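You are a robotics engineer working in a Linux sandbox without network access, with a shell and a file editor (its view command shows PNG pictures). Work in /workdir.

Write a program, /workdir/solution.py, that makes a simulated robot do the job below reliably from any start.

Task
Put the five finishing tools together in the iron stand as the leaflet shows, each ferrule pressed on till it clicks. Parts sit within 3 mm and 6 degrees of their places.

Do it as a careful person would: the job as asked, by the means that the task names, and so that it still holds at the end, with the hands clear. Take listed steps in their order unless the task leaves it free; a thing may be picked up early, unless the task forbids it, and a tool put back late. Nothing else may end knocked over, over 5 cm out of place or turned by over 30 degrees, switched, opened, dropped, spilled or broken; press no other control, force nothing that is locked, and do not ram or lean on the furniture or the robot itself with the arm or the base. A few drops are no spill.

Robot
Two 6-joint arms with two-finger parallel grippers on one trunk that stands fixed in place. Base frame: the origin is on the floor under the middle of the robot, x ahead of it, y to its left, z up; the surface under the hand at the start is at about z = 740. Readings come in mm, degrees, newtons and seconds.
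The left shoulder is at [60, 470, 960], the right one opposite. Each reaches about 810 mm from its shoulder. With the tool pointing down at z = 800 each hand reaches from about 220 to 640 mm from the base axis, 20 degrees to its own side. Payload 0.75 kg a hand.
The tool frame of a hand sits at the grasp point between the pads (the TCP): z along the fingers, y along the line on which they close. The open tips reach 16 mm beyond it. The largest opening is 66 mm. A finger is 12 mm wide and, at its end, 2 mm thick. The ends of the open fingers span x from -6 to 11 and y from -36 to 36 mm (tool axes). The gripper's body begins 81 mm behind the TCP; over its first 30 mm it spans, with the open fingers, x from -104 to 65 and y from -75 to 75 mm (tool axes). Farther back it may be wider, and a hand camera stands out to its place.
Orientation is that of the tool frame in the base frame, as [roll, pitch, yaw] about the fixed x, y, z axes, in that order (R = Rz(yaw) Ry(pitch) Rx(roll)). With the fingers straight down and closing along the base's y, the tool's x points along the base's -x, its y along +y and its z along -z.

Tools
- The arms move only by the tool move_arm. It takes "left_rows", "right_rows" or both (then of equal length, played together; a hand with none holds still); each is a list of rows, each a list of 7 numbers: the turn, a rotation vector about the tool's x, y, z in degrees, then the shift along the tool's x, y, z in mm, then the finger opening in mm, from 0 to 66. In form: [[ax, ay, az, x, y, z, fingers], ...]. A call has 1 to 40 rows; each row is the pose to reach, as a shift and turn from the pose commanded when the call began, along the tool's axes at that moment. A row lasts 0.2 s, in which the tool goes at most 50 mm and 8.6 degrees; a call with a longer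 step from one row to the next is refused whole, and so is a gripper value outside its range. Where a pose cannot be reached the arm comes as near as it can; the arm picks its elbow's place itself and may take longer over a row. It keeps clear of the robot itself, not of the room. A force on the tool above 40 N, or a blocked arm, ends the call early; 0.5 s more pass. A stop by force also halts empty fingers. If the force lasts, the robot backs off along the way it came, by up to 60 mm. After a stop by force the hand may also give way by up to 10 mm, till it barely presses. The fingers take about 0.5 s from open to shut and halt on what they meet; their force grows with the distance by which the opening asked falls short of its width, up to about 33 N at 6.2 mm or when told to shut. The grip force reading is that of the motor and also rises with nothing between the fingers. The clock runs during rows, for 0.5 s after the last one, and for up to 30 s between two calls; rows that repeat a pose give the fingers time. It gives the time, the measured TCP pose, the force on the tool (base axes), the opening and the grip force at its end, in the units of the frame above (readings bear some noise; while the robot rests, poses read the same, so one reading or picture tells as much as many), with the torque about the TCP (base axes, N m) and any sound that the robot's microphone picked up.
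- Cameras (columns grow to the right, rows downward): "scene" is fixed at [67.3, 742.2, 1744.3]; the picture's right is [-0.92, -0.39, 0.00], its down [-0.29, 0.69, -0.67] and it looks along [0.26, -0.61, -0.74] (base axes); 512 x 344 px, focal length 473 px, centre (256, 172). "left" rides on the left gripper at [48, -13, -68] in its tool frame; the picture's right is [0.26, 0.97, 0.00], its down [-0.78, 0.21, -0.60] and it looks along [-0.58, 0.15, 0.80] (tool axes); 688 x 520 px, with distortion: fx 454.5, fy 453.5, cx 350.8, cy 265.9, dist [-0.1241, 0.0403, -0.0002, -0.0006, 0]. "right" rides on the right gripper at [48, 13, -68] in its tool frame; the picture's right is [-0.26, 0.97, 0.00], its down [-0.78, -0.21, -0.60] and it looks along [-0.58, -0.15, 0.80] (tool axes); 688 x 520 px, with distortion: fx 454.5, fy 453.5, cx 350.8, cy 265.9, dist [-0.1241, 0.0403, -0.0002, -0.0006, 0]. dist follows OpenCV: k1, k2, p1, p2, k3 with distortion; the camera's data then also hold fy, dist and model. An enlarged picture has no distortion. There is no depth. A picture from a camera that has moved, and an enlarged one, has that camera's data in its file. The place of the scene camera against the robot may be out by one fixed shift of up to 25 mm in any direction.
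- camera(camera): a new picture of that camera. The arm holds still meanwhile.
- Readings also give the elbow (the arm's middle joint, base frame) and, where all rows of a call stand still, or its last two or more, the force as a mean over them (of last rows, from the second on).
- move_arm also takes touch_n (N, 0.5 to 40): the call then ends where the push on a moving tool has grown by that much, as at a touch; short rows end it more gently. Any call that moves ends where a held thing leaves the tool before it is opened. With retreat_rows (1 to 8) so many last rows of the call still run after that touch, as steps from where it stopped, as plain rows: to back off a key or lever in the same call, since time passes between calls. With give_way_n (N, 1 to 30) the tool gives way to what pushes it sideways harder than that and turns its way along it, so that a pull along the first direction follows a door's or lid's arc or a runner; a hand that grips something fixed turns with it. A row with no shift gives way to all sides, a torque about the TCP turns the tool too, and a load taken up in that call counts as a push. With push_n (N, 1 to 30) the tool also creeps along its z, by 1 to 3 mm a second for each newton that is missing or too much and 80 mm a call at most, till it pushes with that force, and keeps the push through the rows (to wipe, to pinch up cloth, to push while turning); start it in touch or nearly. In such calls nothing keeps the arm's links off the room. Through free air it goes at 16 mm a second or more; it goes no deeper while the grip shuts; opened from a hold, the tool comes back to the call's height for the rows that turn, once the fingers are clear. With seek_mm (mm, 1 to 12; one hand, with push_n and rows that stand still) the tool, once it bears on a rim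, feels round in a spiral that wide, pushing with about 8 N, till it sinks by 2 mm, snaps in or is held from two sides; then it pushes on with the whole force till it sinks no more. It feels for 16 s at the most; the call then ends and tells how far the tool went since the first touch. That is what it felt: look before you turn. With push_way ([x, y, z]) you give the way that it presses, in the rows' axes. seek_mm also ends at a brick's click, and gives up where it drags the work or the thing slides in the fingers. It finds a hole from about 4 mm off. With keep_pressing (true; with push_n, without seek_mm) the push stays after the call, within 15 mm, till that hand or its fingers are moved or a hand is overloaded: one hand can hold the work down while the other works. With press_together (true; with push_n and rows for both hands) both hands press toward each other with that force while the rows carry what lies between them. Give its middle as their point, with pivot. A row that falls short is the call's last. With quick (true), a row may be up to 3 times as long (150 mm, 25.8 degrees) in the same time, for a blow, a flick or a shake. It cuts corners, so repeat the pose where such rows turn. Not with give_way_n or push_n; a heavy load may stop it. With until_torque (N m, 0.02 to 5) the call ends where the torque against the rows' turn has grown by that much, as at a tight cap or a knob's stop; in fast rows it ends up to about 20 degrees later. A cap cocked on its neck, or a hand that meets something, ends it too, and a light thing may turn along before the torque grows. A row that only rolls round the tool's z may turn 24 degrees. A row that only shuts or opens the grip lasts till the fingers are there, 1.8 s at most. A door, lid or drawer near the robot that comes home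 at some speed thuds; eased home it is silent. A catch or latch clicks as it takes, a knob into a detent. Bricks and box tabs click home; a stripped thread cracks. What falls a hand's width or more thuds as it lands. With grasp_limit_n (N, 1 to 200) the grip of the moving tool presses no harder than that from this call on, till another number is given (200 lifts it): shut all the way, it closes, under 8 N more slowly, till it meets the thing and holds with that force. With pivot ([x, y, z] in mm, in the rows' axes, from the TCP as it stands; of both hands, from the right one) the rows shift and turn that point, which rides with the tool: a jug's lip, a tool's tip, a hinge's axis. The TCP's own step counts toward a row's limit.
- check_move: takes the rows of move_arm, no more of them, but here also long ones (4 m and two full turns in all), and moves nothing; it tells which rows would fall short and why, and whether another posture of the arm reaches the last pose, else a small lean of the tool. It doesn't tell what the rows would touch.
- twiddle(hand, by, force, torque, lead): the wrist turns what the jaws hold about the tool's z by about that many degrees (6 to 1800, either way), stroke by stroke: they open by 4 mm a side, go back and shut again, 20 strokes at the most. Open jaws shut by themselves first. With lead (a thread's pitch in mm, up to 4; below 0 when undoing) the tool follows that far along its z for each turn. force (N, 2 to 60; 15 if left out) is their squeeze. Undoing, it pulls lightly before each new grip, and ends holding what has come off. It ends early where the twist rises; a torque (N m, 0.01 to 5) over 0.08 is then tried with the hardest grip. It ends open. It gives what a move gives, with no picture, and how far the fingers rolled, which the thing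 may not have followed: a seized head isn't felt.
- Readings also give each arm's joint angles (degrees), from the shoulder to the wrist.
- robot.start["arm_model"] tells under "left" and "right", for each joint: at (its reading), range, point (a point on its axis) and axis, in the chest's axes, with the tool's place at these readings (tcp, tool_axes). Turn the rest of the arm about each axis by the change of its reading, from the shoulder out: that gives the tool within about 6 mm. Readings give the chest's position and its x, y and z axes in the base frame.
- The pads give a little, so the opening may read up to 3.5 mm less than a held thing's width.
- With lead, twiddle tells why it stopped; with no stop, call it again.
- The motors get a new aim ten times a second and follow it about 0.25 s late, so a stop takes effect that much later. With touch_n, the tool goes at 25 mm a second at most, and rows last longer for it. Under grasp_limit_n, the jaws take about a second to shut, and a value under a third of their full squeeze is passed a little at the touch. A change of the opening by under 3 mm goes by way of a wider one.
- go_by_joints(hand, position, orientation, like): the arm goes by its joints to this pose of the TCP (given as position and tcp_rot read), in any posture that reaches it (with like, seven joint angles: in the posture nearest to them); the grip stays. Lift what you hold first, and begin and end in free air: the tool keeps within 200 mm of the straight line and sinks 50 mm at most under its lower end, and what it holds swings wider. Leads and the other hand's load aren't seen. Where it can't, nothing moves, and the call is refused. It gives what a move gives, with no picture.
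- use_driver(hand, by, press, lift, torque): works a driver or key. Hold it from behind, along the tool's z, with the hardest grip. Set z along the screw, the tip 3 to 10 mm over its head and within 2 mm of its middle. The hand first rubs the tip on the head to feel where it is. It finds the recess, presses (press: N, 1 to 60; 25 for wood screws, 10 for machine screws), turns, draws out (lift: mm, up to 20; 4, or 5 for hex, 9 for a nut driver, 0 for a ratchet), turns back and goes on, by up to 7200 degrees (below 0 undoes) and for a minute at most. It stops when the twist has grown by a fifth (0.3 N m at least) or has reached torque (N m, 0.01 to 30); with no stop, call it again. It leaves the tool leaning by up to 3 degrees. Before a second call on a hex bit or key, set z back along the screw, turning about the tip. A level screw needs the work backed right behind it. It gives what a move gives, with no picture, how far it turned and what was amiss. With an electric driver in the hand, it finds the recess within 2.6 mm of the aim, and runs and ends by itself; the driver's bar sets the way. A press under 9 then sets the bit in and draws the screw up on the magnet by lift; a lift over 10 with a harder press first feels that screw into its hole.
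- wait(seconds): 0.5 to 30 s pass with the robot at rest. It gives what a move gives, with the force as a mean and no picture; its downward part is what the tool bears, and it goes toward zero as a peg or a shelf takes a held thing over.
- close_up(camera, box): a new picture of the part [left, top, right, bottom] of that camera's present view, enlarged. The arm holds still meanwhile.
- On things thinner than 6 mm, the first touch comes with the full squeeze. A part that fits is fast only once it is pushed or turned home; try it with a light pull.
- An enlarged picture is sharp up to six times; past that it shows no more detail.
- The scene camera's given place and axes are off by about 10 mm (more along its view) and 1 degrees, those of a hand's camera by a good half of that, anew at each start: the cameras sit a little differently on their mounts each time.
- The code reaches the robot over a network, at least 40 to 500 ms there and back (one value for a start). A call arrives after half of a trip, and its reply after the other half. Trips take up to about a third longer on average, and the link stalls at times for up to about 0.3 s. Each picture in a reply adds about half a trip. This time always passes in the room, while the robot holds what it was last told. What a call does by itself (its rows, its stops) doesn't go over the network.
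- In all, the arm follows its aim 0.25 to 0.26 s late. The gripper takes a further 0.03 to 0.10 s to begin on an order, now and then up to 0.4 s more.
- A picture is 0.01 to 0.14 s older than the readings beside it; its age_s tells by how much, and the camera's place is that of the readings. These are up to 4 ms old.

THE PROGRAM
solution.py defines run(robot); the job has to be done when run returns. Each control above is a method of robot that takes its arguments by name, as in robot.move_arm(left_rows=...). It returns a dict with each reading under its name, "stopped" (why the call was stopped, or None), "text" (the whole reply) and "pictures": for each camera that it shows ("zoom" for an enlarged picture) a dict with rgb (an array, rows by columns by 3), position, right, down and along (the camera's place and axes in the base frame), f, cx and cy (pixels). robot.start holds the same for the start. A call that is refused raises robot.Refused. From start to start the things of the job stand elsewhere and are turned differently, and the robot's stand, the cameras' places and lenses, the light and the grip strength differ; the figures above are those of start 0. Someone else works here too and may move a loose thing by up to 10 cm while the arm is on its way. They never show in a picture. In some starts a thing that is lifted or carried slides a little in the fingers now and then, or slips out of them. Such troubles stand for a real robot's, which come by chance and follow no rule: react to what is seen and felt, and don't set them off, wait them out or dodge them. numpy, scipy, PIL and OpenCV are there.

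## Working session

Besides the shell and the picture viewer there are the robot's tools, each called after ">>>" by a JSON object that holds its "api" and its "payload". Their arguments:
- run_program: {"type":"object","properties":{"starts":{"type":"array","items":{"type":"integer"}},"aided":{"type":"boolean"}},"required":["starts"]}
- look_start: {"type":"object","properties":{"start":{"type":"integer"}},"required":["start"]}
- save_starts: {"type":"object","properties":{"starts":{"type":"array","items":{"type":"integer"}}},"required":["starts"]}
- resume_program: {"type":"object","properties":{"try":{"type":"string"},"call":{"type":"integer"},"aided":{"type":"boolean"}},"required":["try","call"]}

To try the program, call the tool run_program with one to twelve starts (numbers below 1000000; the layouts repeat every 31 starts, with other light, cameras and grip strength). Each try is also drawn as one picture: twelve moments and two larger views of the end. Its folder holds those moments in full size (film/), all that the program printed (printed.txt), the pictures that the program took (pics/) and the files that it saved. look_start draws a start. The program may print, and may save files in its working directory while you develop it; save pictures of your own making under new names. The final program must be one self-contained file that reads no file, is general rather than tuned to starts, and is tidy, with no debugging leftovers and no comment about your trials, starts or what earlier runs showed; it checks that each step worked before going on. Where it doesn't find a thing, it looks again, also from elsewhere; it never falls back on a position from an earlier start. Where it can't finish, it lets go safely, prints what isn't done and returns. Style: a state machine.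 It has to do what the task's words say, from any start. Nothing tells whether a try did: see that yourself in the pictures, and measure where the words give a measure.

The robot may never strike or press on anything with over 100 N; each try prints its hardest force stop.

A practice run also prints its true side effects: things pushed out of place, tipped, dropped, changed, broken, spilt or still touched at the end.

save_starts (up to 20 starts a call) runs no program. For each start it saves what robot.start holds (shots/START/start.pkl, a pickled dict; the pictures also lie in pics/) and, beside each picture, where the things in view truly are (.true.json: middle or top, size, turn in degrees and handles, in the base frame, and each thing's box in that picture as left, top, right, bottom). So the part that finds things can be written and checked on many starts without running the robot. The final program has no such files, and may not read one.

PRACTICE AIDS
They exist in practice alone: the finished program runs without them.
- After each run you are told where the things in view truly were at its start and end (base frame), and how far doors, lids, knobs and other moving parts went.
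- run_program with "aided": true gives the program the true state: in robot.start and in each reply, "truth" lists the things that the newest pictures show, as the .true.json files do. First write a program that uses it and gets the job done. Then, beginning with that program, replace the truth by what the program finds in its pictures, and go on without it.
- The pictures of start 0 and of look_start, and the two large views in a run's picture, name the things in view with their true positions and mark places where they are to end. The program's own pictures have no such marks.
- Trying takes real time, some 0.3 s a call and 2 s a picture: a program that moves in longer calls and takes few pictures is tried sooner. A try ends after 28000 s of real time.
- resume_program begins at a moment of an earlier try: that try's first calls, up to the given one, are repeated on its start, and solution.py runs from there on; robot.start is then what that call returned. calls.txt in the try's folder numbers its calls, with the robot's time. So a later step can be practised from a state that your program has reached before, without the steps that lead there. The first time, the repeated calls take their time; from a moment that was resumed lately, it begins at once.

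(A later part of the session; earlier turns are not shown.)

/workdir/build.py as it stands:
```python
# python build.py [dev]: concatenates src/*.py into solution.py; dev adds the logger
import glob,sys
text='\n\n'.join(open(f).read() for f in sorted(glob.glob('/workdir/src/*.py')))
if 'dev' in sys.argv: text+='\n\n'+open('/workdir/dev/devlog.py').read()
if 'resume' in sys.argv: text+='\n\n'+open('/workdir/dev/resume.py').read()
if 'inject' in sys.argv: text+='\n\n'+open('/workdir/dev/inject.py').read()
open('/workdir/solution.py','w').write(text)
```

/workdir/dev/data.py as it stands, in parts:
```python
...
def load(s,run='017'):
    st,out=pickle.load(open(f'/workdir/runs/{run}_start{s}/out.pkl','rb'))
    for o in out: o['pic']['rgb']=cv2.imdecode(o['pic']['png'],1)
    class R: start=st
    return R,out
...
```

```bash
cd /workdir && python build.py dev && (DROP="{'ring':(510,55,10,34,0)}" OMP_NUM_THREADS=1 timeout 560 python dev/mock.py 7 > tmp/m7.txt 2>&1 & 
python - <<'E'
import pickle,numpy as np
L=pickle.load(open('/workdir/dev/layouts.pkl','rb'))
for k in range(31):
    for o in L[k]:
        if 'stand' in o['name']: print(k,o['centre'],o['yaw'])
E
ls shots; cat src/j_skill.py; wait); cat tmp/m7.txt
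```

```text
0 [510.0, 30.0, 757.0] -90.0
1 [511.0, 54.0, 757.0] 91.0
2 [514.0, 38.0, 757.0] -91.0
3 [475.0, 122.0, 757.0] 92.0
4 [512.0, 122.0, 757.0] -88.0
5 [492.0, 26.0, 757.0] 96.0
6 [560.0, 180.0, 757.0] -90.0
7 [510.0, 30.0, 757.0] -90.0
8 [487.0, -7.0, 757.0] -92.0
9 [510.0, 30.0, 757.0] -90.0
10 [560.0, 80.0, 757.0] -90.0
11 [513.0, 241.0, 757.0] 175.0
12 [507.0, 40.0, 757.0] -90.0
13 [560.0, 80.0, 757.0] -90.0
14 [553.0, 86.0, 757.0] -87.0
15 [504.0, 73.0, 757.0] -92.0
16 [495.0, 0.0, 757.0] -84.0
17 [611.0, 62.0, 757.0] 82.0
18 [510.0, 30.0, 757.0] -90.0
19 [526.0, 75.0, 757.0] -76.0
20 [553.0, 56.0, 757.0] 87.0
21 [507.0, -3.0, 757.0] -93.0
22 [493.0, 17.0, 757.0] -88.0
23 [341.0, -84.0, 757.0] 173.0
24 [510.0, 41.0, 757.0] -88.0
25 [602.0, 44.0, 757.0] -88.0
26 [481.0, 72.0, 757.0] -84.0
27 [538.0, 82.0, 757.0] -91.0
28 [523.0, 47.0, 757.0] -92.0
29 [584.0, 99.0, 757.0] -89.0
30 [491.0, 78.0, 757.0] -93.0
0
1
10
11
12
13
14
15
16
17
18
19
2
20
21
22
23
24
25
26
27
28
29
3
30
31
32
33
34
35
36
37
38
39
4
5
6
7
8
9
# ---------------------------------------------------------------------------------------------------------------------
# Skills: looking, travelling, picking up, setting down and fitting, with one hand at a time
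# ---------------------------------------------------------------------------------------------------------------------

class Mishap(Exception):
    """Something went otherwise than planned, so the job takes stock anew."""


ROUGH, FAIR = tolerance(2, 2.5, 3, 4), tolerance(0.9, 0.8, 1.8, 2.5)
HOVER, DIP, MOST_DIPS = 2.9, 4.2, 12        # a part is lined up so high over a mouth, then aimed so deep below it


def excess(error):
    """The largest share of a weighted miss: aside, in height, in tilt or in turn."""
    return max(norm(error[:2]), abs(error[2]), norm(error[3:5]), abs(error[5]))


def squared(kind, tool, T):
    """The pose that a part at T takes when the fingers shut on it: centred between them, and square to them."""
    local = inv(tool) @ T
    axis = local[:3, 2]
    grip = local[:3, 3] + axis * np.clip((PINCH - local[:3, 3]) @ axis, 0, 2 * kind.shape.middle[2])
    return tool @ pose(turn_onto(axis, unit(axis * [1, 0, 1])), grip * [1, 0, 1]) @ pose(None, -grip) @ local


def likeliest_spot(misses, capture):
    """How far aside of its believed place a mouth is best sought, given the spots at which dips have missed it."""
    spots = np.dstack(np.meshgrid(*[np.linspace(-3, 3, 31) * capture] * 2))
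    chance = (1 + (norm(spots) / (0.8 * capture)) ** 2) ** -2.5
    for miss in misses:
        chance *= 1 - 0.7 * np.exp(-(norm(spots - miss) / capture) ** 4)
    return np.r_[spots.reshape(-1, 2)[cv2.GaussianBlur(chance, (0, 0), 4).argmax()], 0]


class Worker:
    def __init__(self, robot):
        self.robot = robot
        self.world = World(robot)
        self.hands = self.world.hands
        self.hand = self.hands[0]
        self.hint = None            # where something was last known to be before it went missing

    def obstacles(self, *without):
        return Obstacles([thing for thing in self.world.things if not thing.holder and thing not in without],
                         self.world.chart)

    # Looking

    def look(self, thorough=False):
        side = self.hand.side
        shot = self.world.digest(self.hand, self.robot.camera(camera=side)["pictures"][side])
        self.world.discover(shot, thorough)
        return shot

    def look_closely(self, point, radius):
        """Takes an enlarged picture of so many mm round a point, as far as that is in view."""
        hand, lens = self.hand, self.hand.lens
        point = apply(inv(hand.camera()), point)
        half = np.clip(radius * lens.focal[0] / max(point[2], 40) / lens.size[1], 0.09, 0.4) * lens.size
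        middle = np.clip(lens.project(point), half, lens.size - half)
        box = np.rint([*middle - half, *middle + half]).astype(int).tolist()
        return self.world.digest(hand, self.robot.close_up(camera=hand.side, box=box)["pictures"]["zoom"])

    def study(self, head):
        """Looks closely at a head to tell its motif. Tells whether it is still taken to be what it was."""
        kind = head.kind
        shot = self.look_closely(head.middle, 36)
        if head in self.world.things:
            self.world.identify(shot, head)
        return head in self.world.things and head.kind is kind

    def go_to_view(self, point, distance, toward=-UP):
        """Brings the camera of the handier hand to where it sees a point. Tells whether one could."""
        obstacles = self.obstacles()
        hands = [self.hand] if self.hand.load else self.hands
        views = [(*plan_view(hand, obstacles, point, distance, unit(toward)), hand) for hand in hands]
        q, cost, hand = min(views, key=lambda view: view[1] + 1.0 * (view[2] is not self.hand))
        if np.isfinite(cost):
            self.use(hand)
            self.travel(q, None if hand.load else OPEN)
        return np.isfinite(cost)

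    # Moving

    def verify(self, done):
        """Raises a mishap where a move was stopped, or the load is gone or is held by a narrower end."""
        hand = self.hand
        if not done:
            hand.regain(10 * (hand.tool()[2, :3] if hand.load else -UP))
            raise Mishap("the move was stopped")
        if hand.slipped:
            raise Mishap("the part slipped out")
        if hand.load and hand.width < hand.hold - 3:
            hand.hold = hand.width
            self.world.put(hand.load, hand.load.caught(), 2, holder=hand)
            raise Mishap("the part has slid")

    def use(self, hand):
        if hand is not self.hand:
            self.travel(PARKED)
            self.hand = hand

    def travel(self, q, opening=None):
        hand = self.hand
        balls = gripper_balls(max(hand.width, opening or 0))
        if hand.load:
            balls = np.r_[balls, load_balls(hand.load.kind, hand.load.local)]
        path = plan_path(hand, self.obstacles(), q, balls) if within_limits(q) else None
        if path is None:
            raise Mishap("there is no way")
        legs = [[via] for via, before in zip(path, [hand.q, *path]) if norm(via - before) > 1e-6]
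        if opening is not None and len(legs) > 1 and opening != hand.opening:
            self.verify(hand.follow(legs[:1]))
            legs = legs[1:]
        hand.opening = hand.opening if opening is None else opening
        self.verify(hand.follow(legs))

    def glide(self, tool):
        """Goes straight to a tool pose near by."""
        start = self.hand.tool()
        path = self.hand.joints(np.array([nudged(start, gap(start, tool) * share) for share in (1 / 3, 2 / 3, 1)]))
        if not within_limits(path, -2 * DEG).all():
            raise Mishap("that is out of reach")
        self.verify(self.hand.follow([path], 12))

    def miss(self, tool, point):
        """The nudge about a point (tool frame) that would bring the tool to a pose."""
        return gap(self.hand.tool() @ pose(None, point), tool @ pose(None, point))

    def steer(self, tool, point, weights, tries):
        """Nudges the tool till its weighted miss of a pose is small."""
        hand, distances = self.hand, []
        for _ in range(tries):
            error = weights @ self.miss(tool, point)
            if excess(error) < 1:
                return
            distances.append(norm(self.miss(tool, point)[:3]))
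            if len(distances) > 2 and min(distances[-3:]) > max(5, 0.7 * distances[-3]):
                hand.trim = np.zeros(6)
                raise Mishap("the hand is held up")
            self.verify(hand.nudge(cheapest_change(weights @ hand.motion(apply(hand.tool(), point)), error)))

    def approach(self, tool, point, way, stations, tolerances=ROUGH):
        """Closes in on a tool pose along a direction, making good the miss at each of some distances short of it."""
        for left in stations:
            via = shifted(tool, -way * left)
            if norm(self.miss(via, point)[:3]) > 7:
                self.glide(via)
            self.steer(via, point, np.diag(1 / (ROUGH if left else tolerances)), 4 if left else 10)

    def back_off(self):
        start = self.hand.tool()
        for distance in (7, 20, BACK_OFF):
            if within_limits(self.hand.joints(backed(start, distance))):
                self.glide(backed(start, distance))

    def rise(self, *heights):
        start = self.hand.tool()
        for height in heights:
            if within_limits(self.hand.joints(shifted(start, height * UP))):
                self.glide(shifted(start, height * UP))

    # Picking up and setting down

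    def room_at(self, tool, obstacles, opening):
        """The room that is left at a tool pose and on the way to it."""
        way = np.array([backed(tool, distance) for distance in (0, 10, 22, 37)])
        return obstacles.room(way, gripper_balls(opening)).min()

    def widest(self, tool, part, narrowest):
        """As wide an opening as leaves room."""
        obstacles, lowest = self.obstacles(part), headroom(tool, gripper_balls(0)) - 1
        for opening in narrowest + np.array([12, 8, 4]):
            if self.room_at(tool, obstacles, opening) > 3 and headroom(tool, gripper_balls(opening)) > lowest:
                return opening
        return narrowest

    def confirm(self, part, grasp, planned, may_hide=False):
        """Looks whether a part is still where its grasp was planned."""
        self.hint = part.middle
        seen = self.look().fits.get(part) or self.look_closely(part.middle, 45).fits.get(part)
        if not seen and (part.misses or not may_hide):
            part.misses += 1
            raise Mishap("the part is not to be seen")
        drift = gap(planned, part.pose @ grasp)
        if norm(drift[:3]) > 5 or norm(drift[3:]) > 7 * DEG:
            part.failed_grips = part.failed_grips[:-1]
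            raise Mishap("the part has moved")

    def grip(self, part, pick):
        """Goes to a part, makes sure that it is still there and shuts the fingers on it."""
        self.use(pick.hand)
        hand, kind, planned = self.hand, part.kind, part.pose @ pick.grasp
        part.failed_grips.append(planned)
        opening = self.widest(planned, part, pick.span + 6)
        room = self.room_at(planned, self.obstacles(part), opening)
        self.travel(hand.joints(backed(planned, BACK_OFF)), opening)
        self.confirm(part, pick.grasp, planned)
        if kind.name in HEADS and part.loose and not self.study(part):
            raise Mishap("it is another head")
        clear = np.clip(22 - apply(inv(pick.grasp), kind.shape.corners)[:, 2].min(), 8, BACK_OFF)
        self.approach(part.pose @ pick.grasp, PINCH, planned[:3, 2], [clear])
        self.confirm(part, pick.grasp, planned, may_hide=len(part.failed_grips) > 1)     # it was seen just before
        tool = part.pose @ pick.grasp
        if self.room_at(tool, self.obstacles(part), opening) < min(room, 0) - 4:
            raise Mishap("something is in the way")
        tool = shifted(tool, UP * max(0, 0.3 - headroom(tool, gripper_balls(pick.width))))
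        stations = [left for left in (18, 5) if left < clear - 4] + [0]
        self.approach(tool, PINCH, tool[:3, 2], stations, kind.grip_tolerance)
        self.verify(hand.set_fingers(0))
        if abs(hand.width + 1.5 - pick.width) > min(3.5, 0.4 * pick.width):
            self.verify(hand.set_fingers(opening))
            raise Mishap("the fingers missed the part")
        hand.load, hand.hold, part.source = part, hand.width, part.source if part.fitted else part.pose
        self.world.put(part, squared(kind, hand.tool(), part.pose), 1.5, holder=hand)

    def push_aside(self, part, shove):
        """Slides a part over the table with the shut fingers."""
        self.use(shove.hand)
        hand, planned = self.hand, part.pose @ shove.grasp
        self.travel(hand.joints(backed(planned, BACK_OFF)), 30)
        self.look()
        start = part.pose @ shove.grasp
        if part.misses or norm(gap(planned, start)[:3]) > 5:
            raise Mishap("the part has moved")
        self.verify(hand.set_fingers(1))
        self.approach(start, PINCH, start[:3, 2], [25, 8, 0], FAIR)
        self.hint = apply(shove.result, part.kind.shape.middle)
        self.world.forget(part)
        way = unit(shove.stroke)
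        self.approach(shifted(start, shove.stroke), PINCH, way, np.arange(0, norm(shove.stroke), 6)[::-1])
        self.glide(shifted(hand.tool(), 4 * (UP - way)))
        self.back_off()
        self.verify(hand.set_fingers(30))

    def let_go(self, T, give, fitted=False):
        hand, part = self.hand, self.hand.load
        opening = self.widest(hand.tool(), part, hand.width + 7.5)
        hand.load = None
        self.world.put(part, T, give, fitted=fitted)
        self.hint = part.middle
        self.verify(hand.set_fingers(opening))
        self.back_off()

    def set_down(self, rest):
        """Lowers the held part onto the table till it goes no farther, and lets go of it."""
        hand, part, held = self.hand, self.hand.load, self.hand.load.local
        tool = lambda: rest @ inv(part.local)
        off = lambda: part.middle - apply(rest, part.kind.shape.middle)
        if part.misses > 1 or part.troubles > 3:
            return self.feel_down(tool())
        self.travel(hand.joints(shifted(tool(), 22 * UP)))
        self.look()
        if part.misses > 1 or part.shifted_from(held):
            raise Mishap("the held part has shifted")
        low = min(headroom(tool(), gripper_balls(hand.width)), 0)
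        self.approach(shifted(tool(), -low * UP), apply(part.local, part.kind.shape.middle), -UP, (8, 2.5))
        for _ in range(3):
            if off()[2] + low < -0.5 or self.press(tool(), off()[2] + low + 1.5, FAIR) < 0.5:
                break
        self.let_go(shifted(rest, off() * [1, 1, 0]), 2.5)

    def feel_down(self, tool):
        """Lowers a part that may hang otherwise than believed till the hand stalls, and leaves it to be found anew."""
        hand, part = self.hand, self.hand.load
        above = hand.joints(np.array([shifted(tool, height * UP) for height in (60, 35, 22)]))
        self.travel(above[within_limits(above).argmax()])
        stalls = 0
        for _ in range(20):
            left = (hand.tool() - tool)[2, 3]
            if left > 0.5 and stalls < 2:
                stalls = stalls + 1 if self.press(tool, min(left + 1.5, 6), FAIR) < 1 else 0
        self.let_go(part.pose, 5)
        self.world.forget(part)

    def put_back(self):
        """Sets the held part down where it came from, or else wherever it can be let go of."""
        hand, part, obstacles = self.hand, self.hand.load, self.obstacles()
        cost = gripping_cost(hand, obstacles, part.source[None] @ inv(part.local), hand.width, -2)[0]
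        self.set_down(part.source if np.isfinite(cost) else lowest_pose(hand, obstacles, part))

    def press(self, tool, step, tolerances):
        """Pushes the held part down by a step, on the upright line through a tool pose. Tells how far it went."""
        hand, part = self.hand, self.hand.load
        before = part.pose[2, 3]
        error = self.miss(tool, part.local[:3, 3])
        error[2] = -step
        J = hand.motion(part.pose[:3, 3])
        self.verify(hand.nudge(cheapest_change(J / tolerances[:, None], error / tolerances), False))
        return before - part.pose[2, 3]

    # Fitting

    def look_at_joint(self, mouth):
        """Looks how the held part stands to the mouth that it is to enter."""
        part, held = self.hand.load, self.hand.load.local
        radius = 22 if part.kind is FERRULE else 40
        if part.kind is HANDLE or not self.look_closely(mouth[:3, 3] + 0.3 * radius * UP, radius).fits.get(part):
            self.look()
        if part.misses > 2 or part.shifted_from(held):
            raise Mishap("the held part has shifted")

    def enter(self, place):
        """Lines the held part up just over its place and dips it, time and again, till it goes in."""
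        hand, part = self.hand, self.hand.load
        kind = part.kind
        tolerances = tolerance(0.22 + 0.44 * kind.capture, 1.9, 2, 2.5 if kind.fold else 15)
        mouth = lambda: place() @ pose(None, kind.depth * UP)
        tool = lambda shift: shifted(mouth(), shift) @ inv(part.local)
        off = lambda: (part.pose - mouth())[:3, 3]
        self.approach(tool(0 * UP), part.local[:3, 3], -UP, [11])
        if kind is FERRULE:
            self.look_at_joint(mouth())
        self.approach(tool(0 * UP), part.local[:3, 3], -UP, [5])
        misses = []
        for _ in range(MOST_DIPS):
            self.look_at_joint(mouth())
            aside = likeliest_spot(misses, kind.capture)
            dip = hand.motion(part.pose[:3, 3])[:3, 1]          # the shoulder alone dips the most steadily
            weights = np.diag(1 / tolerances)
            weights[:2, 2] = -dip[:2] / dip[2] / tolerances[:2]
            self.steer(tool(aside + dip / dip[2] * HOVER), part.local[:3, 3], weights, 10)
            self.verify(hand.nudge(np.eye(6)[1] * -(off()[2] + DIP) / dip[2], False))
            spot = off()[:2]
            if off()[2] > -2 and (norm(spot - aside[:2]) < 1.3 * kind.capture or abs(off()[2]) > 1):
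                self.press(tool(np.r_[spot, 0]), 3.5, tolerances / [1, 1, 2, 1, 1, 1])
            if off()[2] < -2:
                return
            misses.append(spot)
            self.verify(hand.nudge(np.eye(6)[1] * (HOVER + 0.5 - off()[2]) / dip[2], False))
        raise Mishap("the part does not go in")

    def push_home(self, place):
        """Pushes the held part down till it sits, and a ferrule till it has clicked."""
        hand, part = self.hand, self.hand.load
        tolerances = tolerance(0.6, 0.8, 1.2, 0.8 if part.kind.fold else 8)
        left = lambda: (part.pose - place())[2, 3]
        extra, clicks = 0.0, hand.clicks
        for _ in range(16):
            went = self.press(place() @ inv(part.local), np.clip(left() + 2.5, 2.5, 5) + extra, tolerances)
            part.clicked |= hand.clicks > clicks
            extra += 2 * (went < 0.7)
            sits = part.clicked if part.kind is FERRULE else left() < 2 and went < 0.7
            if sits or extra > 8 or left() < -3:
                break
        self.verify(hand.nudge(np.zeros(6), False))
        part.clicked |= hand.clicks > clicks
Not done: the yellow tool's ring, the blue tool's cross, the white tool's triangle
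7 calls 815 red[-100, 0, 10] star[-100, 0, 80] yellow[-50, 0, 10] ring[-50, -4, 36] green[0, 0, 10] bar[0, 0, 80] blue[50, 0, 10] cross[82, -132, 3] white[100, 0, 10] triangle[255, 28, 6] ferrule[-100, 0, 87] ferrule[50, 0, 87] ferrule[-50, 0, 87] ferrule[100, 0, 87] ferrule[0, 0, 87]
```

```bash
cd /workdir && (DROP="{'ring':(510,55,95,34,0)}" OMP_NUM_THREADS=1 timeout 570 python dev/mock.py 7 > tmp/m7.txt 2>&1 & DROP="{'star':(609,-6,165,0,0)}" OMP_NUM_THREADS=1 timeout 570 python dev/mock.py 9 > tmp/m9.txt 2>&1 &  cat src/e_models.py; wait); cat tmp/m7.txt tmp/m9.txt
```

```text
# ---------------------------------------------------------------------------------------------------------------------
# The things. A part's frame has z along its axis, from its lower end as it sits in the stand.
# ---------------------------------------------------------------------------------------------------------------------

TOOLS = [("red", "star"), ("yellow", "ring"), ("green", "bar"), ("blue", "cross"), ("white", "triangle")]
SOCKETS = [-100.0, -50.0, 0.0, 50.0, 100.0]     # along the stand's x, from the label, which is on its -y side
LABEL = np.array([(x, -24, z) for x in range(-115, -80, 4) for z in (12, 14, 19, 24, 26)], float)
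STAND_HEIGHT, SOCKET_DEPTH = 34.0, 24.0
HANDLE_LENGTH, TENON_LENGTH, TANG_LENGTH = 90.0, 13.4, 20.0
PINCH = np.array([3.8, 0.0, 12.5])              # where the finger tips bear on a part (tool frame)
HEADINGS = np.arange(60) * 6 * DEG


def polygon(radius, count, first=90):
    return circle(radius, count) @ rz(first * DEG)[:2, :2].T


def stand_shape():
    rings = [level(rectangle(250, 48), 2.8), level(rectangle(250, 48), 33.2), level(rectangle(248.4, 46.4), 34)]
    shape = Shape().loft(rings, creases=(1,))
    for x in SOCKETS:
        shape.rim(12.4, 32.8, centre=(x, 0))
    return shape.solid(rings[0], level(rectangle(250, 48), 32.5))


def handle_shape():
    shoulder = HANDLE_LENGTH - TENON_LENGTH
    body = [(10.9, 0), (11.8, 0.8), (11.8, 52), (11.3, 60), (10.25, 67), (9.9, 71), (9.9, shoulder)]
    tenon = [(7.5, shoulder), (7.5, HANDLE_LENGTH)]
    shape = Shape().turned(body + tenon, creases=(7,)).rim(3.37, HANDLE_LENGTH)
    return shape.turned_solid(body).turned_solid(tenon)


def ferrule_shape():
    shape = Shape().turned([(9.84, 0), (9.84, 13.5)], creases=(0, 1))
    shape.rim(7.73, 13.5, wall=1).rim(7.73, 0, facing=-1, wall=1)
    for k in range(12):
        shape.solid(*[level(circle(r, 12)[[k - 1, k]], z) for r in (8.0, 9.9) for z in (0, 13.5)])
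    return shape


def head_shape(motif, plate, bore=None):
    tang = [(1.1, 0.25), (2.1, 0.85), (2.7, 1.8), (2.95, 2.95), (2.95, TANG_LENGTH)]
    shank = [(6.5, TANG_LENGTH), (6.5, 38.1)]
    root = polygon(6.5, len(plate), heading(plate[0] + plate[1]) / DEG - 180 / len(plate))
    flare = [level(root, 38.1), level(plate, 45), level(plate, 48)]
    face = [level(motif, 48), level(motif, 51.1)]
    shape = Shape().turned(tang + shank, creases=(4, 5, 6)).loft(flare, creases=(2,)).loft(face, creases=(0, 1))
    if bore:
        shape.rim(bore, 51.1)
    shape.turned_solid(tang).turned_solid(shank).solid(*flare)
    for ends in zip(motif, np.roll(motif, 1, 0)) if len(motif) in (10, 12) else [motif]:
        shape.solid(*[level(np.r_[ends, [[0, 0]]], z) for z in (48, 51.1)])
    return shape


def blunted(outline, cut):
    ends = [outline + cut * unit(np.roll(outline, way, 0) - outline) for way in (1, -1)]
    return np.stack(ends, 1).reshape(-1, 2)


def star_outline(outer, inner):
    return np.stack([polygon(outer, 5), polygon(inner, 5, 126)], 1).reshape(-1, 2)


def cross_outline(length, width):
    arm = np.array([[length, -width], [length, width], [width, width]])
    return np.concatenate([arm @ rz(k * np.pi / 2)[:2, :2].T for k in range(4)])


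def finger_rings(side):
    sections = [(-19.4, 18.76, 5.0, 24.5, -35), (-1.08, 8.77, -0.11, 1.74, 15.82)]
    return [level(np.array([[x1, y0], [x1, y1], [x0, y1], [x0, y0]])[::side] * [1, side], z)
            for x0, x1, y0, y1, z in sections]


@lru_cache(64)
def finger_shape(opening):
    """Both fingers, as far as the hand's camera sees them."""
    shape = Shape()
    for side in (1, -1):
        rings = [ring + [0, side * opening / 2, 0] for ring in finger_rings(side)]
        root = level(rectangle(54, 25) + [2, side * (opening / 2 + 18.5)], -44)
        shape.loft(rings).solid(*rings).solid(rings[0], root, root - 14 * UP)
    shape.edges = shape.edges[shape.edges[:, [2, 5]].min(1) > -22]
    return shape


def finger_points():
    """Points on the +y finger of the shut gripper, each with the room that it needs."""
    base, tip = finger_rings(1)
    points = []
    for z in (15.8, 12, 8, 3, -3, -10, -18, -26, -35, -46, -60):
        a, b, c, d = tip + (base - tip) * (15.82 - max(z, -46)) / 50.82
        ring = np.r_[[a, d], np.linspace(b, c, 3 + int((16 - z) / 24))]
        points.append(np.c_[ring[:, :2], np.full(len(ring), z), np.full(len(ring), 0.05 * (16 - z))])
    return np.concatenate(points)


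FINGER = finger_points()
PADS = np.linspace(*[np.linspace(ring[0], ring[3], 3) for ring in finger_rings(1)], 15)[6:].reshape(-1, 3)
SHUT_FINGERS = hull_planes(np.concatenate([ring[1:3] * [1, side, 1] for ring in finger_rings(1) for side in (1, -1)]))
GRIPPER = np.array([(x, y, -89, 16) for x in (-7, 9) for y in range(-65, 66, 13)]
                   + [(x, y, z, 17) for x, z in ((-100, -122), (-87, -116), (-73, -110)) for y in (-13, 0, 13)]
                   + [(26, 0, -94, 16), (42, 0, -90, 17), (56, 14, -82, 19), (56, -14, -82, 19), (-12, 0, -118, 34),
                      (-48, 0, -115, 23), (-90, 0, -135, 28), (0, 0, -152, 45), (0, 0, -200, 48)], float)


def gripper_balls(opening):
    finger = FINGER + [0, opening / 2, 0, 0]
    return np.r_[finger, finger * [1, -1, 1, 1], GRIPPER]


def resting(shape, R):
    """The pose of a shape that is turned by R and rests on the table, with its middle over the origin."""
    middle = R @ shape.middle
    return pose(R, [-middle[0], -middle[1], TABLE - (shape.corners @ R[2]).min()])


def lying(shape, roll, balance):
    """How a shape comes to rest on its side, given the height of its centre of mass."""
    options = [resting(shape, ry(tilt * DEG) @ rz(roll * DEG)) for tilt in range(70, 91)]
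    return min(options, key=lambda T: apply(T, [0, 0, balance])[2])


def tolerance(aside, height, tilt, turn):
    return np.array([aside, aside, height, tilt * DEG, tilt * DEG, turn * DEG])


@dataclass(eq=False)
class Kind:
    name: str
    shape: Shape
    rests: list = ()                # the poses in which it rests on the table, the usual one first
    fold: int = 1                   # how many turns about its axis look alike; 0 for all


@dataclass(eq=False, kw_only=True)
class Part(Kind):
    grip: float                     # the height at which the fingers take it
    width: float                    # its width there
    grip_tolerance: np.ndarray
    lean_range: np.ndarray          # the angles between the fingers and its axis at which it can be held
    leans: np.ndarray               # those at which it can be fitted
    seat: float                     # the height of its place on its bearer
    depth: float                    # how deep the two engage
    safe_depth: float               # from which depth on it may be let go
    capture: float                  # how far off the middle it still goes in

    def __post_init__(self):
        self.natural_lean = np.arccos(self.rests[0][2, 2])
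        self.most_askew = 0.6 if self.natural_lean else 0.35
        self.grasps = self.grasp(*np.meshgrid(self.leans, [0, np.pi], HEADINGS, indexing="ij"))
        self.fouling = np.where(self.fouls(self.grasps, self.width + 0.8), np.inf, 0)

    def grasp(self, lean, roll, around):
        """Tool poses in the part's frame. Rolled by 0 the camera is below the fingers, by pi above them."""
        tools = spin(2, around) @ spin(1, np.pi - lean) @ spin(2, roll) @ pose(None, -PINCH)
        tools[..., 2, 3] += self.grip - np.clip(self.leans[0] - lean, 0, 0.3) * 17      # steep ones shun a flare
        return tools

    def fouls(self, grasps, opening):
        """Whether the fingers' inner faces would meet the part at an opening."""
        pads = PADS + [0, opening / 2, 0]
        return self.shape.distance(apply(grasps, np.r_[pads, pads * [1, -1, 1]])).min(-1) < 0


def alike(kind, T):
    """The poses that look like T, turned about the part's axis."""
    return T @ spin(2, HEADINGS[::len(HEADINGS) // kind.fold if kind.fold else 1])


def nearest_alike(kind, T, other):
    poses = alike(kind, T)
    return poses[np.trace(inv(other) @ poses, axis1=1, axis2=2).argmax()]


def head_kind(name, fold, rolls, *outlines):
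    shape = head_shape(*outlines)
    return Part(name, shape, [lying(shape, roll, 34) for roll in rolls] + [resting(shape, ry(np.pi))], fold,
                grip=29, width=13, grip_tolerance=tolerance(1.1, 0.8, 2.2, 3),
                lean_range=np.array([30, 140]) * DEG, leans=np.arange(63, 92, 7) * DEG,
                seat=HANDLE_LENGTH - TANG_LENGTH, depth=TANG_LENGTH, safe_depth=12, capture=1.3)


def round_kind(name, shape, **details):
    return Part(name, shape, [resting(shape, np.eye(3)), resting(shape, ry(np.pi / 2))], 0, **details)


STAND = Kind("stand", stand_shape(), [pose(None, (0, 0, TABLE))])
HANDLE = round_kind("handle", handle_shape(), grip=56, width=23.5, grip_tolerance=tolerance(1.6, 2, 3, 4),
                    lean_range=np.array([0, 84]) * DEG, leans=np.arange(0, 81, 8) * DEG,
                    seat=STAND_HEIGHT - SOCKET_DEPTH, depth=SOCKET_DEPTH, safe_depth=14, capture=2.4)
FERRULE = round_kind("ferrule", ferrule_shape(), grip=8.5, width=19.7, grip_tolerance=tolerance(1.1, 1, 2.2, 5),
                     lean_range=np.array([0, 74]) * DEG, leans=np.arange(0, 71, 7) * DEG,
                     seat=HANDLE_LENGTH - TENON_LENGTH, depth=TENON_LENGTH, safe_depth=4, capture=0.75)
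HEADS = {kind.name: kind for kind in (
    head_kind("star", 5, [90], star_outline(13, 5.55), blunted(polygon(14.4, 5), 0.7)),
    head_kind("ring", 0, [0], circle(11.7), circle(12.5), 7.0),
    head_kind("bar", 2, [90, 0], rectangle(30, 6.2), rectangle(32, 7.4)),
    head_kind("cross", 4, [0, 45], cross_outline(12, 3), np.delete(cross_outline(13, 3.7), [2, 5, 8, 11], 0)),
    head_kind("triangle", 3, [90], polygon(13.5, 3), blunted(polygon(15.2, 3), 0.8)))}
TANGS = {name: replace(kind, grip=10.5, width=5.9) for name, kind in HEADS.items()}     # held so, only to move them
  touch cross -16.5 call 856
  touch cross -18.4 call 856
  touch cross -18.4 call 856
  touch cross -18.4 call 856
  touch cross -16.6 call 857
  touch cross -16.5 call 858
  touch cross -16.1 call 859
  touch cross -16.2 call 860
  touch cross -16.2 call 861
  touch cross -16.2 call 862
  touch cross -16.2 call 862
  touch cross -15.8 call 863
  touch cross -13.9 call 863
  touch cross -12.2 call 863
  touch cross -12.5 call 863
  touch cross -12.5 call 863
  touch cross -11.9 call 864
  touch cross -11.1 call 864
  touch cross -8.4 call 864
  touch cross -7.3 call 864
  touch cross -6.8 call 864
  touch cross -6.8 call 864
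  touch cross -5.8 call 865
  touch cross -4.1 call 865
7 calls 1155 red[-100, 0, 10] star[-100, 0, 80] yellow[-50, 0, 10] ring[-50, 0, 80] green[0, 0, 10] bar[0, 0, 80] blue[50, 0, 10] cross[50, 0, 80] white[100, 0, 10] triangle[100, 0, 80] ferrule[-100, 0, 87] ferrule[50, 0, 87] ferrule[-50, 0, 87] ferrule[100, 0, 87] ferrule[0, 0, 87]
  touch ring -2.5 call 555
  touch ring -2.5 call 555
Not done: the red tool's star, the blue tool's cross, the white tool's triangle
9 calls 692 red[-100, 0, 10] star[60, 93, 3] yellow[-50, 0, 10] ring[-50, 0, 80] green[0, 0, 10] bar[0, 0, 80] blue[50, 0, 10] cross[179, -134, 2] white[100, 0, 10] triangle[83, -114, 6] ferrule[100, 0, 87] ferrule[-50, 0, 87] ferrule[0, 0, 87] ferrule[50, 0, 87] ferrule[-100, 0, 87]
```

```bash
cd /workdir && grep -n "left the tool" tmp/mock7/log.txt tmp/mock9/log.txt; echo; awk '/left the tool/{p=1} p' tmp/mock7/log.txt | grep -v " pic\|press\|steer\|dip" | cut -c1-170 | head -90; echo ------; awk '/left the tool/{p=1} p' tmp/mock9/log.txt | grep -v " pic\|press\|steer\|dip" | cut -c1-170 | head -70; head -20 tmp/m7.txt
```

```text
tmp/mock7/log.txt:487:[690 t690 c99] STOPPED left the tool
tmp/mock9/log.txt:442:[582 t582 c72] STOPPED left the tool

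[690 t690 c99] STOPPED left the tool
[692 t692 c99] MISHAP travel the move was stopped
[692 t692 c99] RECOVER 
[692 t692 c99]   forget ring [412.6  80.3 819.1]
[698 t698 c100] CHOOSE 
[698 t698 c100] PICK bar[ 292.8 -132.0  746.4] left cost 3.3 w13 lean 66f cant 0 slot
[701 t701 c101]   ident bar [ 292.8 -131.8  746.6] 1 | -1.0 -1.2 5.9 -0.3 -0.9
[708 t708 c101]   width 11.5
[710 t710 c101] WEIGH_UP 
[711 t711 c102]   ident bar [ 294.2 -134.7  786.0] 2 | -3.2 -3.4 11.6 -1.4 -2.7
[711 t711 c102]   turn cost 1.7 lean 66f cant -0 pinch at [-0.0  0.0 28.9]
[711 t711 c102] FIT the green tool's bar
[720 t720 c103] SEAT depth 7.1
[726 t726 c103] RELEASE depth 20.4
[731 t731 c103] CHECK 
[733 t733 c104]   fault the green tool's bar None [ 0.0 -0.0 -0.2] tilt 0.1 yaw -0.4
[733 t733 c104] CHOOSE 
[733 t733 c104] SEARCH ["the yellow tool's ring"]
[736 t736 c105]   new ring [513.5  53.5 782.0] tilt 77
[737 t737 c105]   ident ring [510.1  54.8 781.4] 0 | 
[742 t742 c107]   ident ring [510.1  54.8 781.5] 1 | 2.3 4.7 -0.3 3.0 1.4
[742 t742 c107] CHOOSE 
[742 t742 c127]   work free ring [510.1  54.8 781.5] shove
[742 t742 c127] SHOVE ring[510.1  54.8 781.5] left cost 34.1 [22.8 -7.4  0.0] -> [515.6  50.8 781.5]
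[750 t750 c128]   forget ring [510.0  54.8 781.7]
[762 t762 c129] CHOOSE 
[762 t762 c129] SEARCH ["the yellow tool's ring"]
[769 t769 c134]   new ring [527.3  52.8 782.0] tilt 77
[770 t770 c135]   ident ring [518.4  50.6 781.5] 1 | 3.4 5.2 2.0 3.4 2.4
[770 t770 c135] CHOOSE 
[770 t770 c166]   in the way ring 20.4 ["the yellow tool's handle", "the green tool's handle", "the yellow tool's ferrule", "the green tool's ferrule", "the green tool's 
[770 t770 c166]   work free ring [518.4  50.6 781.5] take_out
[770 t770 c166] TAKE_OUT the green tool's bar
[780 t780 c168]   width 11.5
[786 t786 c168] WEIGH_UP 
[787 t787 c168]   ident bar [509.9  30.8 891.5] 3 | -3.9 -3.5 17.2 -0.7 -2.4
[787 t787 c168]   turn cost inf lean 62f cant -0 pinch at [-0.3  1.0 28.0]
[787 t787 c168] RELAY 
[787 t787 c169]   turn cost inf lean 62f cant -0 pinch at [-0.3  1.0 28.0]
[787 t787 c169]   set down [440.1  95.8 746.5]
[801 t801 c170] CHOOSE 
[801 t801 c200]   in the way ring 18.2 ["the yellow tool's handle", "the green tool's handle", "the yellow tool's ferrule", "the green tool's ferrule"]
[801 t801 c200]   work free ring [518.2  50.7 781.8] take_out
[801 t801 c200] TAKE_OUT the green tool's handle
[813 t813 c202]   width 22.0
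[813 t813 c202]   forget ferrule [509.9  29.9 833.2]
[818 t818 c202] RECOVER 
[820 t820 c202] WEIGH_UP 
[821 t821 c203]   turn cost inf lean 47f cant 0 pinch at [-0.7 -0.0 56.2]
[821 t821 c203] RELAY 
[821 t821 c203]   turn cost inf lean 47f cant 0 pinch at [-0.7 -0.0 56.2]
[821 t821 c203]   set down [260.0 -75.0 740.0]
[835 t835 c204] CHOOSE 
[835 t835 c208] PICK ring[518.2  50.7 781.8] right cost 15.8 w13 lean 125f cant 4 FETCH
[839 t839 c209]   ident ring [518.2  50.7 781.7] 2 | 5.8 9.6 2.1 6.0 3.6
[850 t850 c210]   width 11.5
[852 t852 c210] WEIGH_UP 
[853 t853 c210]   ident ring [517.7  49.4 813.6] 3 | 7.9 14.3 2.8 8.6 5.6
[853 t853 c210]   turn cost inf lean 124f cant 0 pinch at [-0.5 -0.2 28.5]
[853 t853 c210] RELAY 
[853 t853 c211]   turn cost inf lean 124f cant 0 pinch at [-0.5 -0.2 28.5]
[853 t853 c211]   set down [295.2 -14.7 742.2]
[867 t867 c212] CHOOSE 
[867 t867 c213] PICK green handle[256.5 -76.1 785.0] left cost 0.2 w24 lean 15 cant 0 slot
[879 t879 c214]   width 22.0
[881 t881 c214] WEIGH_UP 
[882 t882 c214]   turn cost 0.2 lean 15 cant -0 pinch at [-0.8  0.5 59.6]
[882 t882 c214] FIT the green tool's handle
[890 t890 c215] SEAT depth 3.8
[896 t896 c216] RELEASE depth 23.7
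[901 t901 c216] CHECK 
[902 t902 c216]   fault the green tool's handle None [ 0.0 -0.0  0.2] tilt 0.1
[902 t902 c216]   new ferrule [509.8  30.0 833.4] tilt 0
[902 t902 c216] CHOOSE 
[902 t902 c216] PICK ring[274.9   0.2 747.6] left cost 2.6 w13 lean 66f cant 0 slot
[906 t906 c218]   ident ring [275.1   0.0 748.0] 4 | 9.7 20.2 2.0 10.7 6.1
[916 t916 c218]   width 11.5
[918 t918 c218] WEIGH_UP 
[919 t919 c219]   ident ring [275.6  -2.5 786.2] 5 | 9.8 25.4 -0.9 11.1 4.9
[919 t919 c219]   turn cost 1.4 lean 66f cant -0 pinch at [ 0.7  0.1 29.3]
[919 t919 c219] FIT the yellow tool's ring
[927 t927 c220] SEAT depth 5.5
[934 t934 c220] RELEASE depth 20.1
[939 t939 c220] CHECK 
[941 t941 c221]   fault the yellow tool's ring None [ 0.1 -0.1 -0.1] tilt 0.0
[941 t941 c221] CHOOSE 
[941 t941 c221] PICK bar[423.7  74.4 746.2] right cost 3.4 w13 lean 63f cant 0 slot
[945 t945 c222]   ident bar [424.0  74.3 746.4] 4 | -4.9 -5.6 23.4 -1.0 -2.7
[956 t956 c223]   width 11.5
[958 t958 c223] WEIGH_UP 
------
[582 t582 c72] STOPPED left the tool
[584 t584 c72] MISHAP travel the move was stopped
[584 t584 c72] RECOVER 
[584 t584 c72]   forget star [521.3 -65.3 868.5]
[590 t590 c73]   new star [611.8   0.2 748.9] tilt 79
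[590 t590 c73] CHOOSE 
[590 t590 c73] SEARCH ["the red tool's star"]
[593 t593 c74]   ident star [609.2  -5.4 748.8] 1 | 5.7 3.5 3.4 3.7 2.9
[593 t593 c74] CHOOSE 
[593 t593 c83]   in the way star 113.7 ["the blue tool's handle", "the white tool's handle", "the blue tool's ferrule", "the white tool's ferrule"]
[593 t593 c83]   work free star [609.2  -5.4 748.8] None
[593 t593 c83] PICK ring[ 527.6 -265.5  748.1] right cost 3.9 w13 lean 77 cant 0 slot
[597 t597 c84]   ident ring [ 527.6 -265.5  748.1] 4 | 14.4 23.2 8.2 16.0 11.0
[607 t607 c84]   width 11.5
[609 t609 c85] WEIGH_UP 
[610 t610 c85]   ident ring [ 531.0 -264.0  787.5] 4 | 14.4 23.2 8.2 16.0 11.0
[610 t610 c85]   turn cost 1.3 lean 77 cant 0 pinch at [-0.6  0.0 29.3]
[610 t610 c85] FIT the yellow tool's ring
[620 t620 c86]   lift [ 2.5 -2.3  5.1]
[633 t633 c86] SEAT depth 5.5
[638 t638 c86] RELEASE depth 19.1
[643 t643 c86] CHECK 
[645 t645 c87]   fault the yellow tool's ring None [-0.0  0.2 -0.2] tilt 0.2
[645 t645 c87] CHOOSE 
[645 t645 c87] PICK bar[414.3  31.3 746.5] left cost 3.3 w13 lean 64f cant 0 slot
[649 t649 c89]   ident bar [414.4  31.3 746.5] 3 | -0.3 -0.6 17.4 1.1 1.5
[664 t664 c89]   width 11.5
[666 t666 c89] WEIGH_UP 
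[667 t667 c90]   ident bar [415.3  30.3 783.5] 4 | -2.7 -3.3 22.9 -0.4 -0.4
[667 t667 c90]   turn cost 2.0 lean 64f cant 0 pinch at [ 0.0  0.4 28.7]
[667 t667 c90] FIT the green tool's bar
[676 t676 c91] SEAT depth 2.1
[683 t683 c91] RELEASE depth 19.4
[688 t688 c91] CHECK 
[690 t690 c92]   fault the green tool's bar None [-0.0 -0.0 -0.1] tilt 0.0 yaw 0.1
[690 t690 c92] CHOOSE 
[690 t690 c100]   in the way star 102.0 ["the blue tool's handle", "the white tool's handle", "the blue tool's ferrule", "the white tool's ferrule"]
[690 t690 c100]   work free star [609.1  -5.4 749.0] None
[690 t690 c100] FINISH 
[692 t692 c100] END real 2 min, rss 468 MB
  touch cross -16.5 call 856
  touch cross -18.4 call 856
  touch cross -18.4 call 856
  touch cross -18.4 call 856
  touch cross -16.6 call 857
  touch cross -16.5 call 858
  touch cross -16.1 call 859
  touch cross -16.2 call 860
  touch cross -16.2 call 861
  touch cross -16.2 call 862
  touch cross -16.2 call 862
  touch cross -15.8 call 863
  touch cross -13.9 call 863
  touch cross -12.2 call 863
  touch cross -12.5 call 863
  touch cross -12.5 call 863
  touch cross -11.9 call 864
  touch cross -11.1 call 864
  touch cross -8.4 call 864
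  touch cross -7.3 call 864
```

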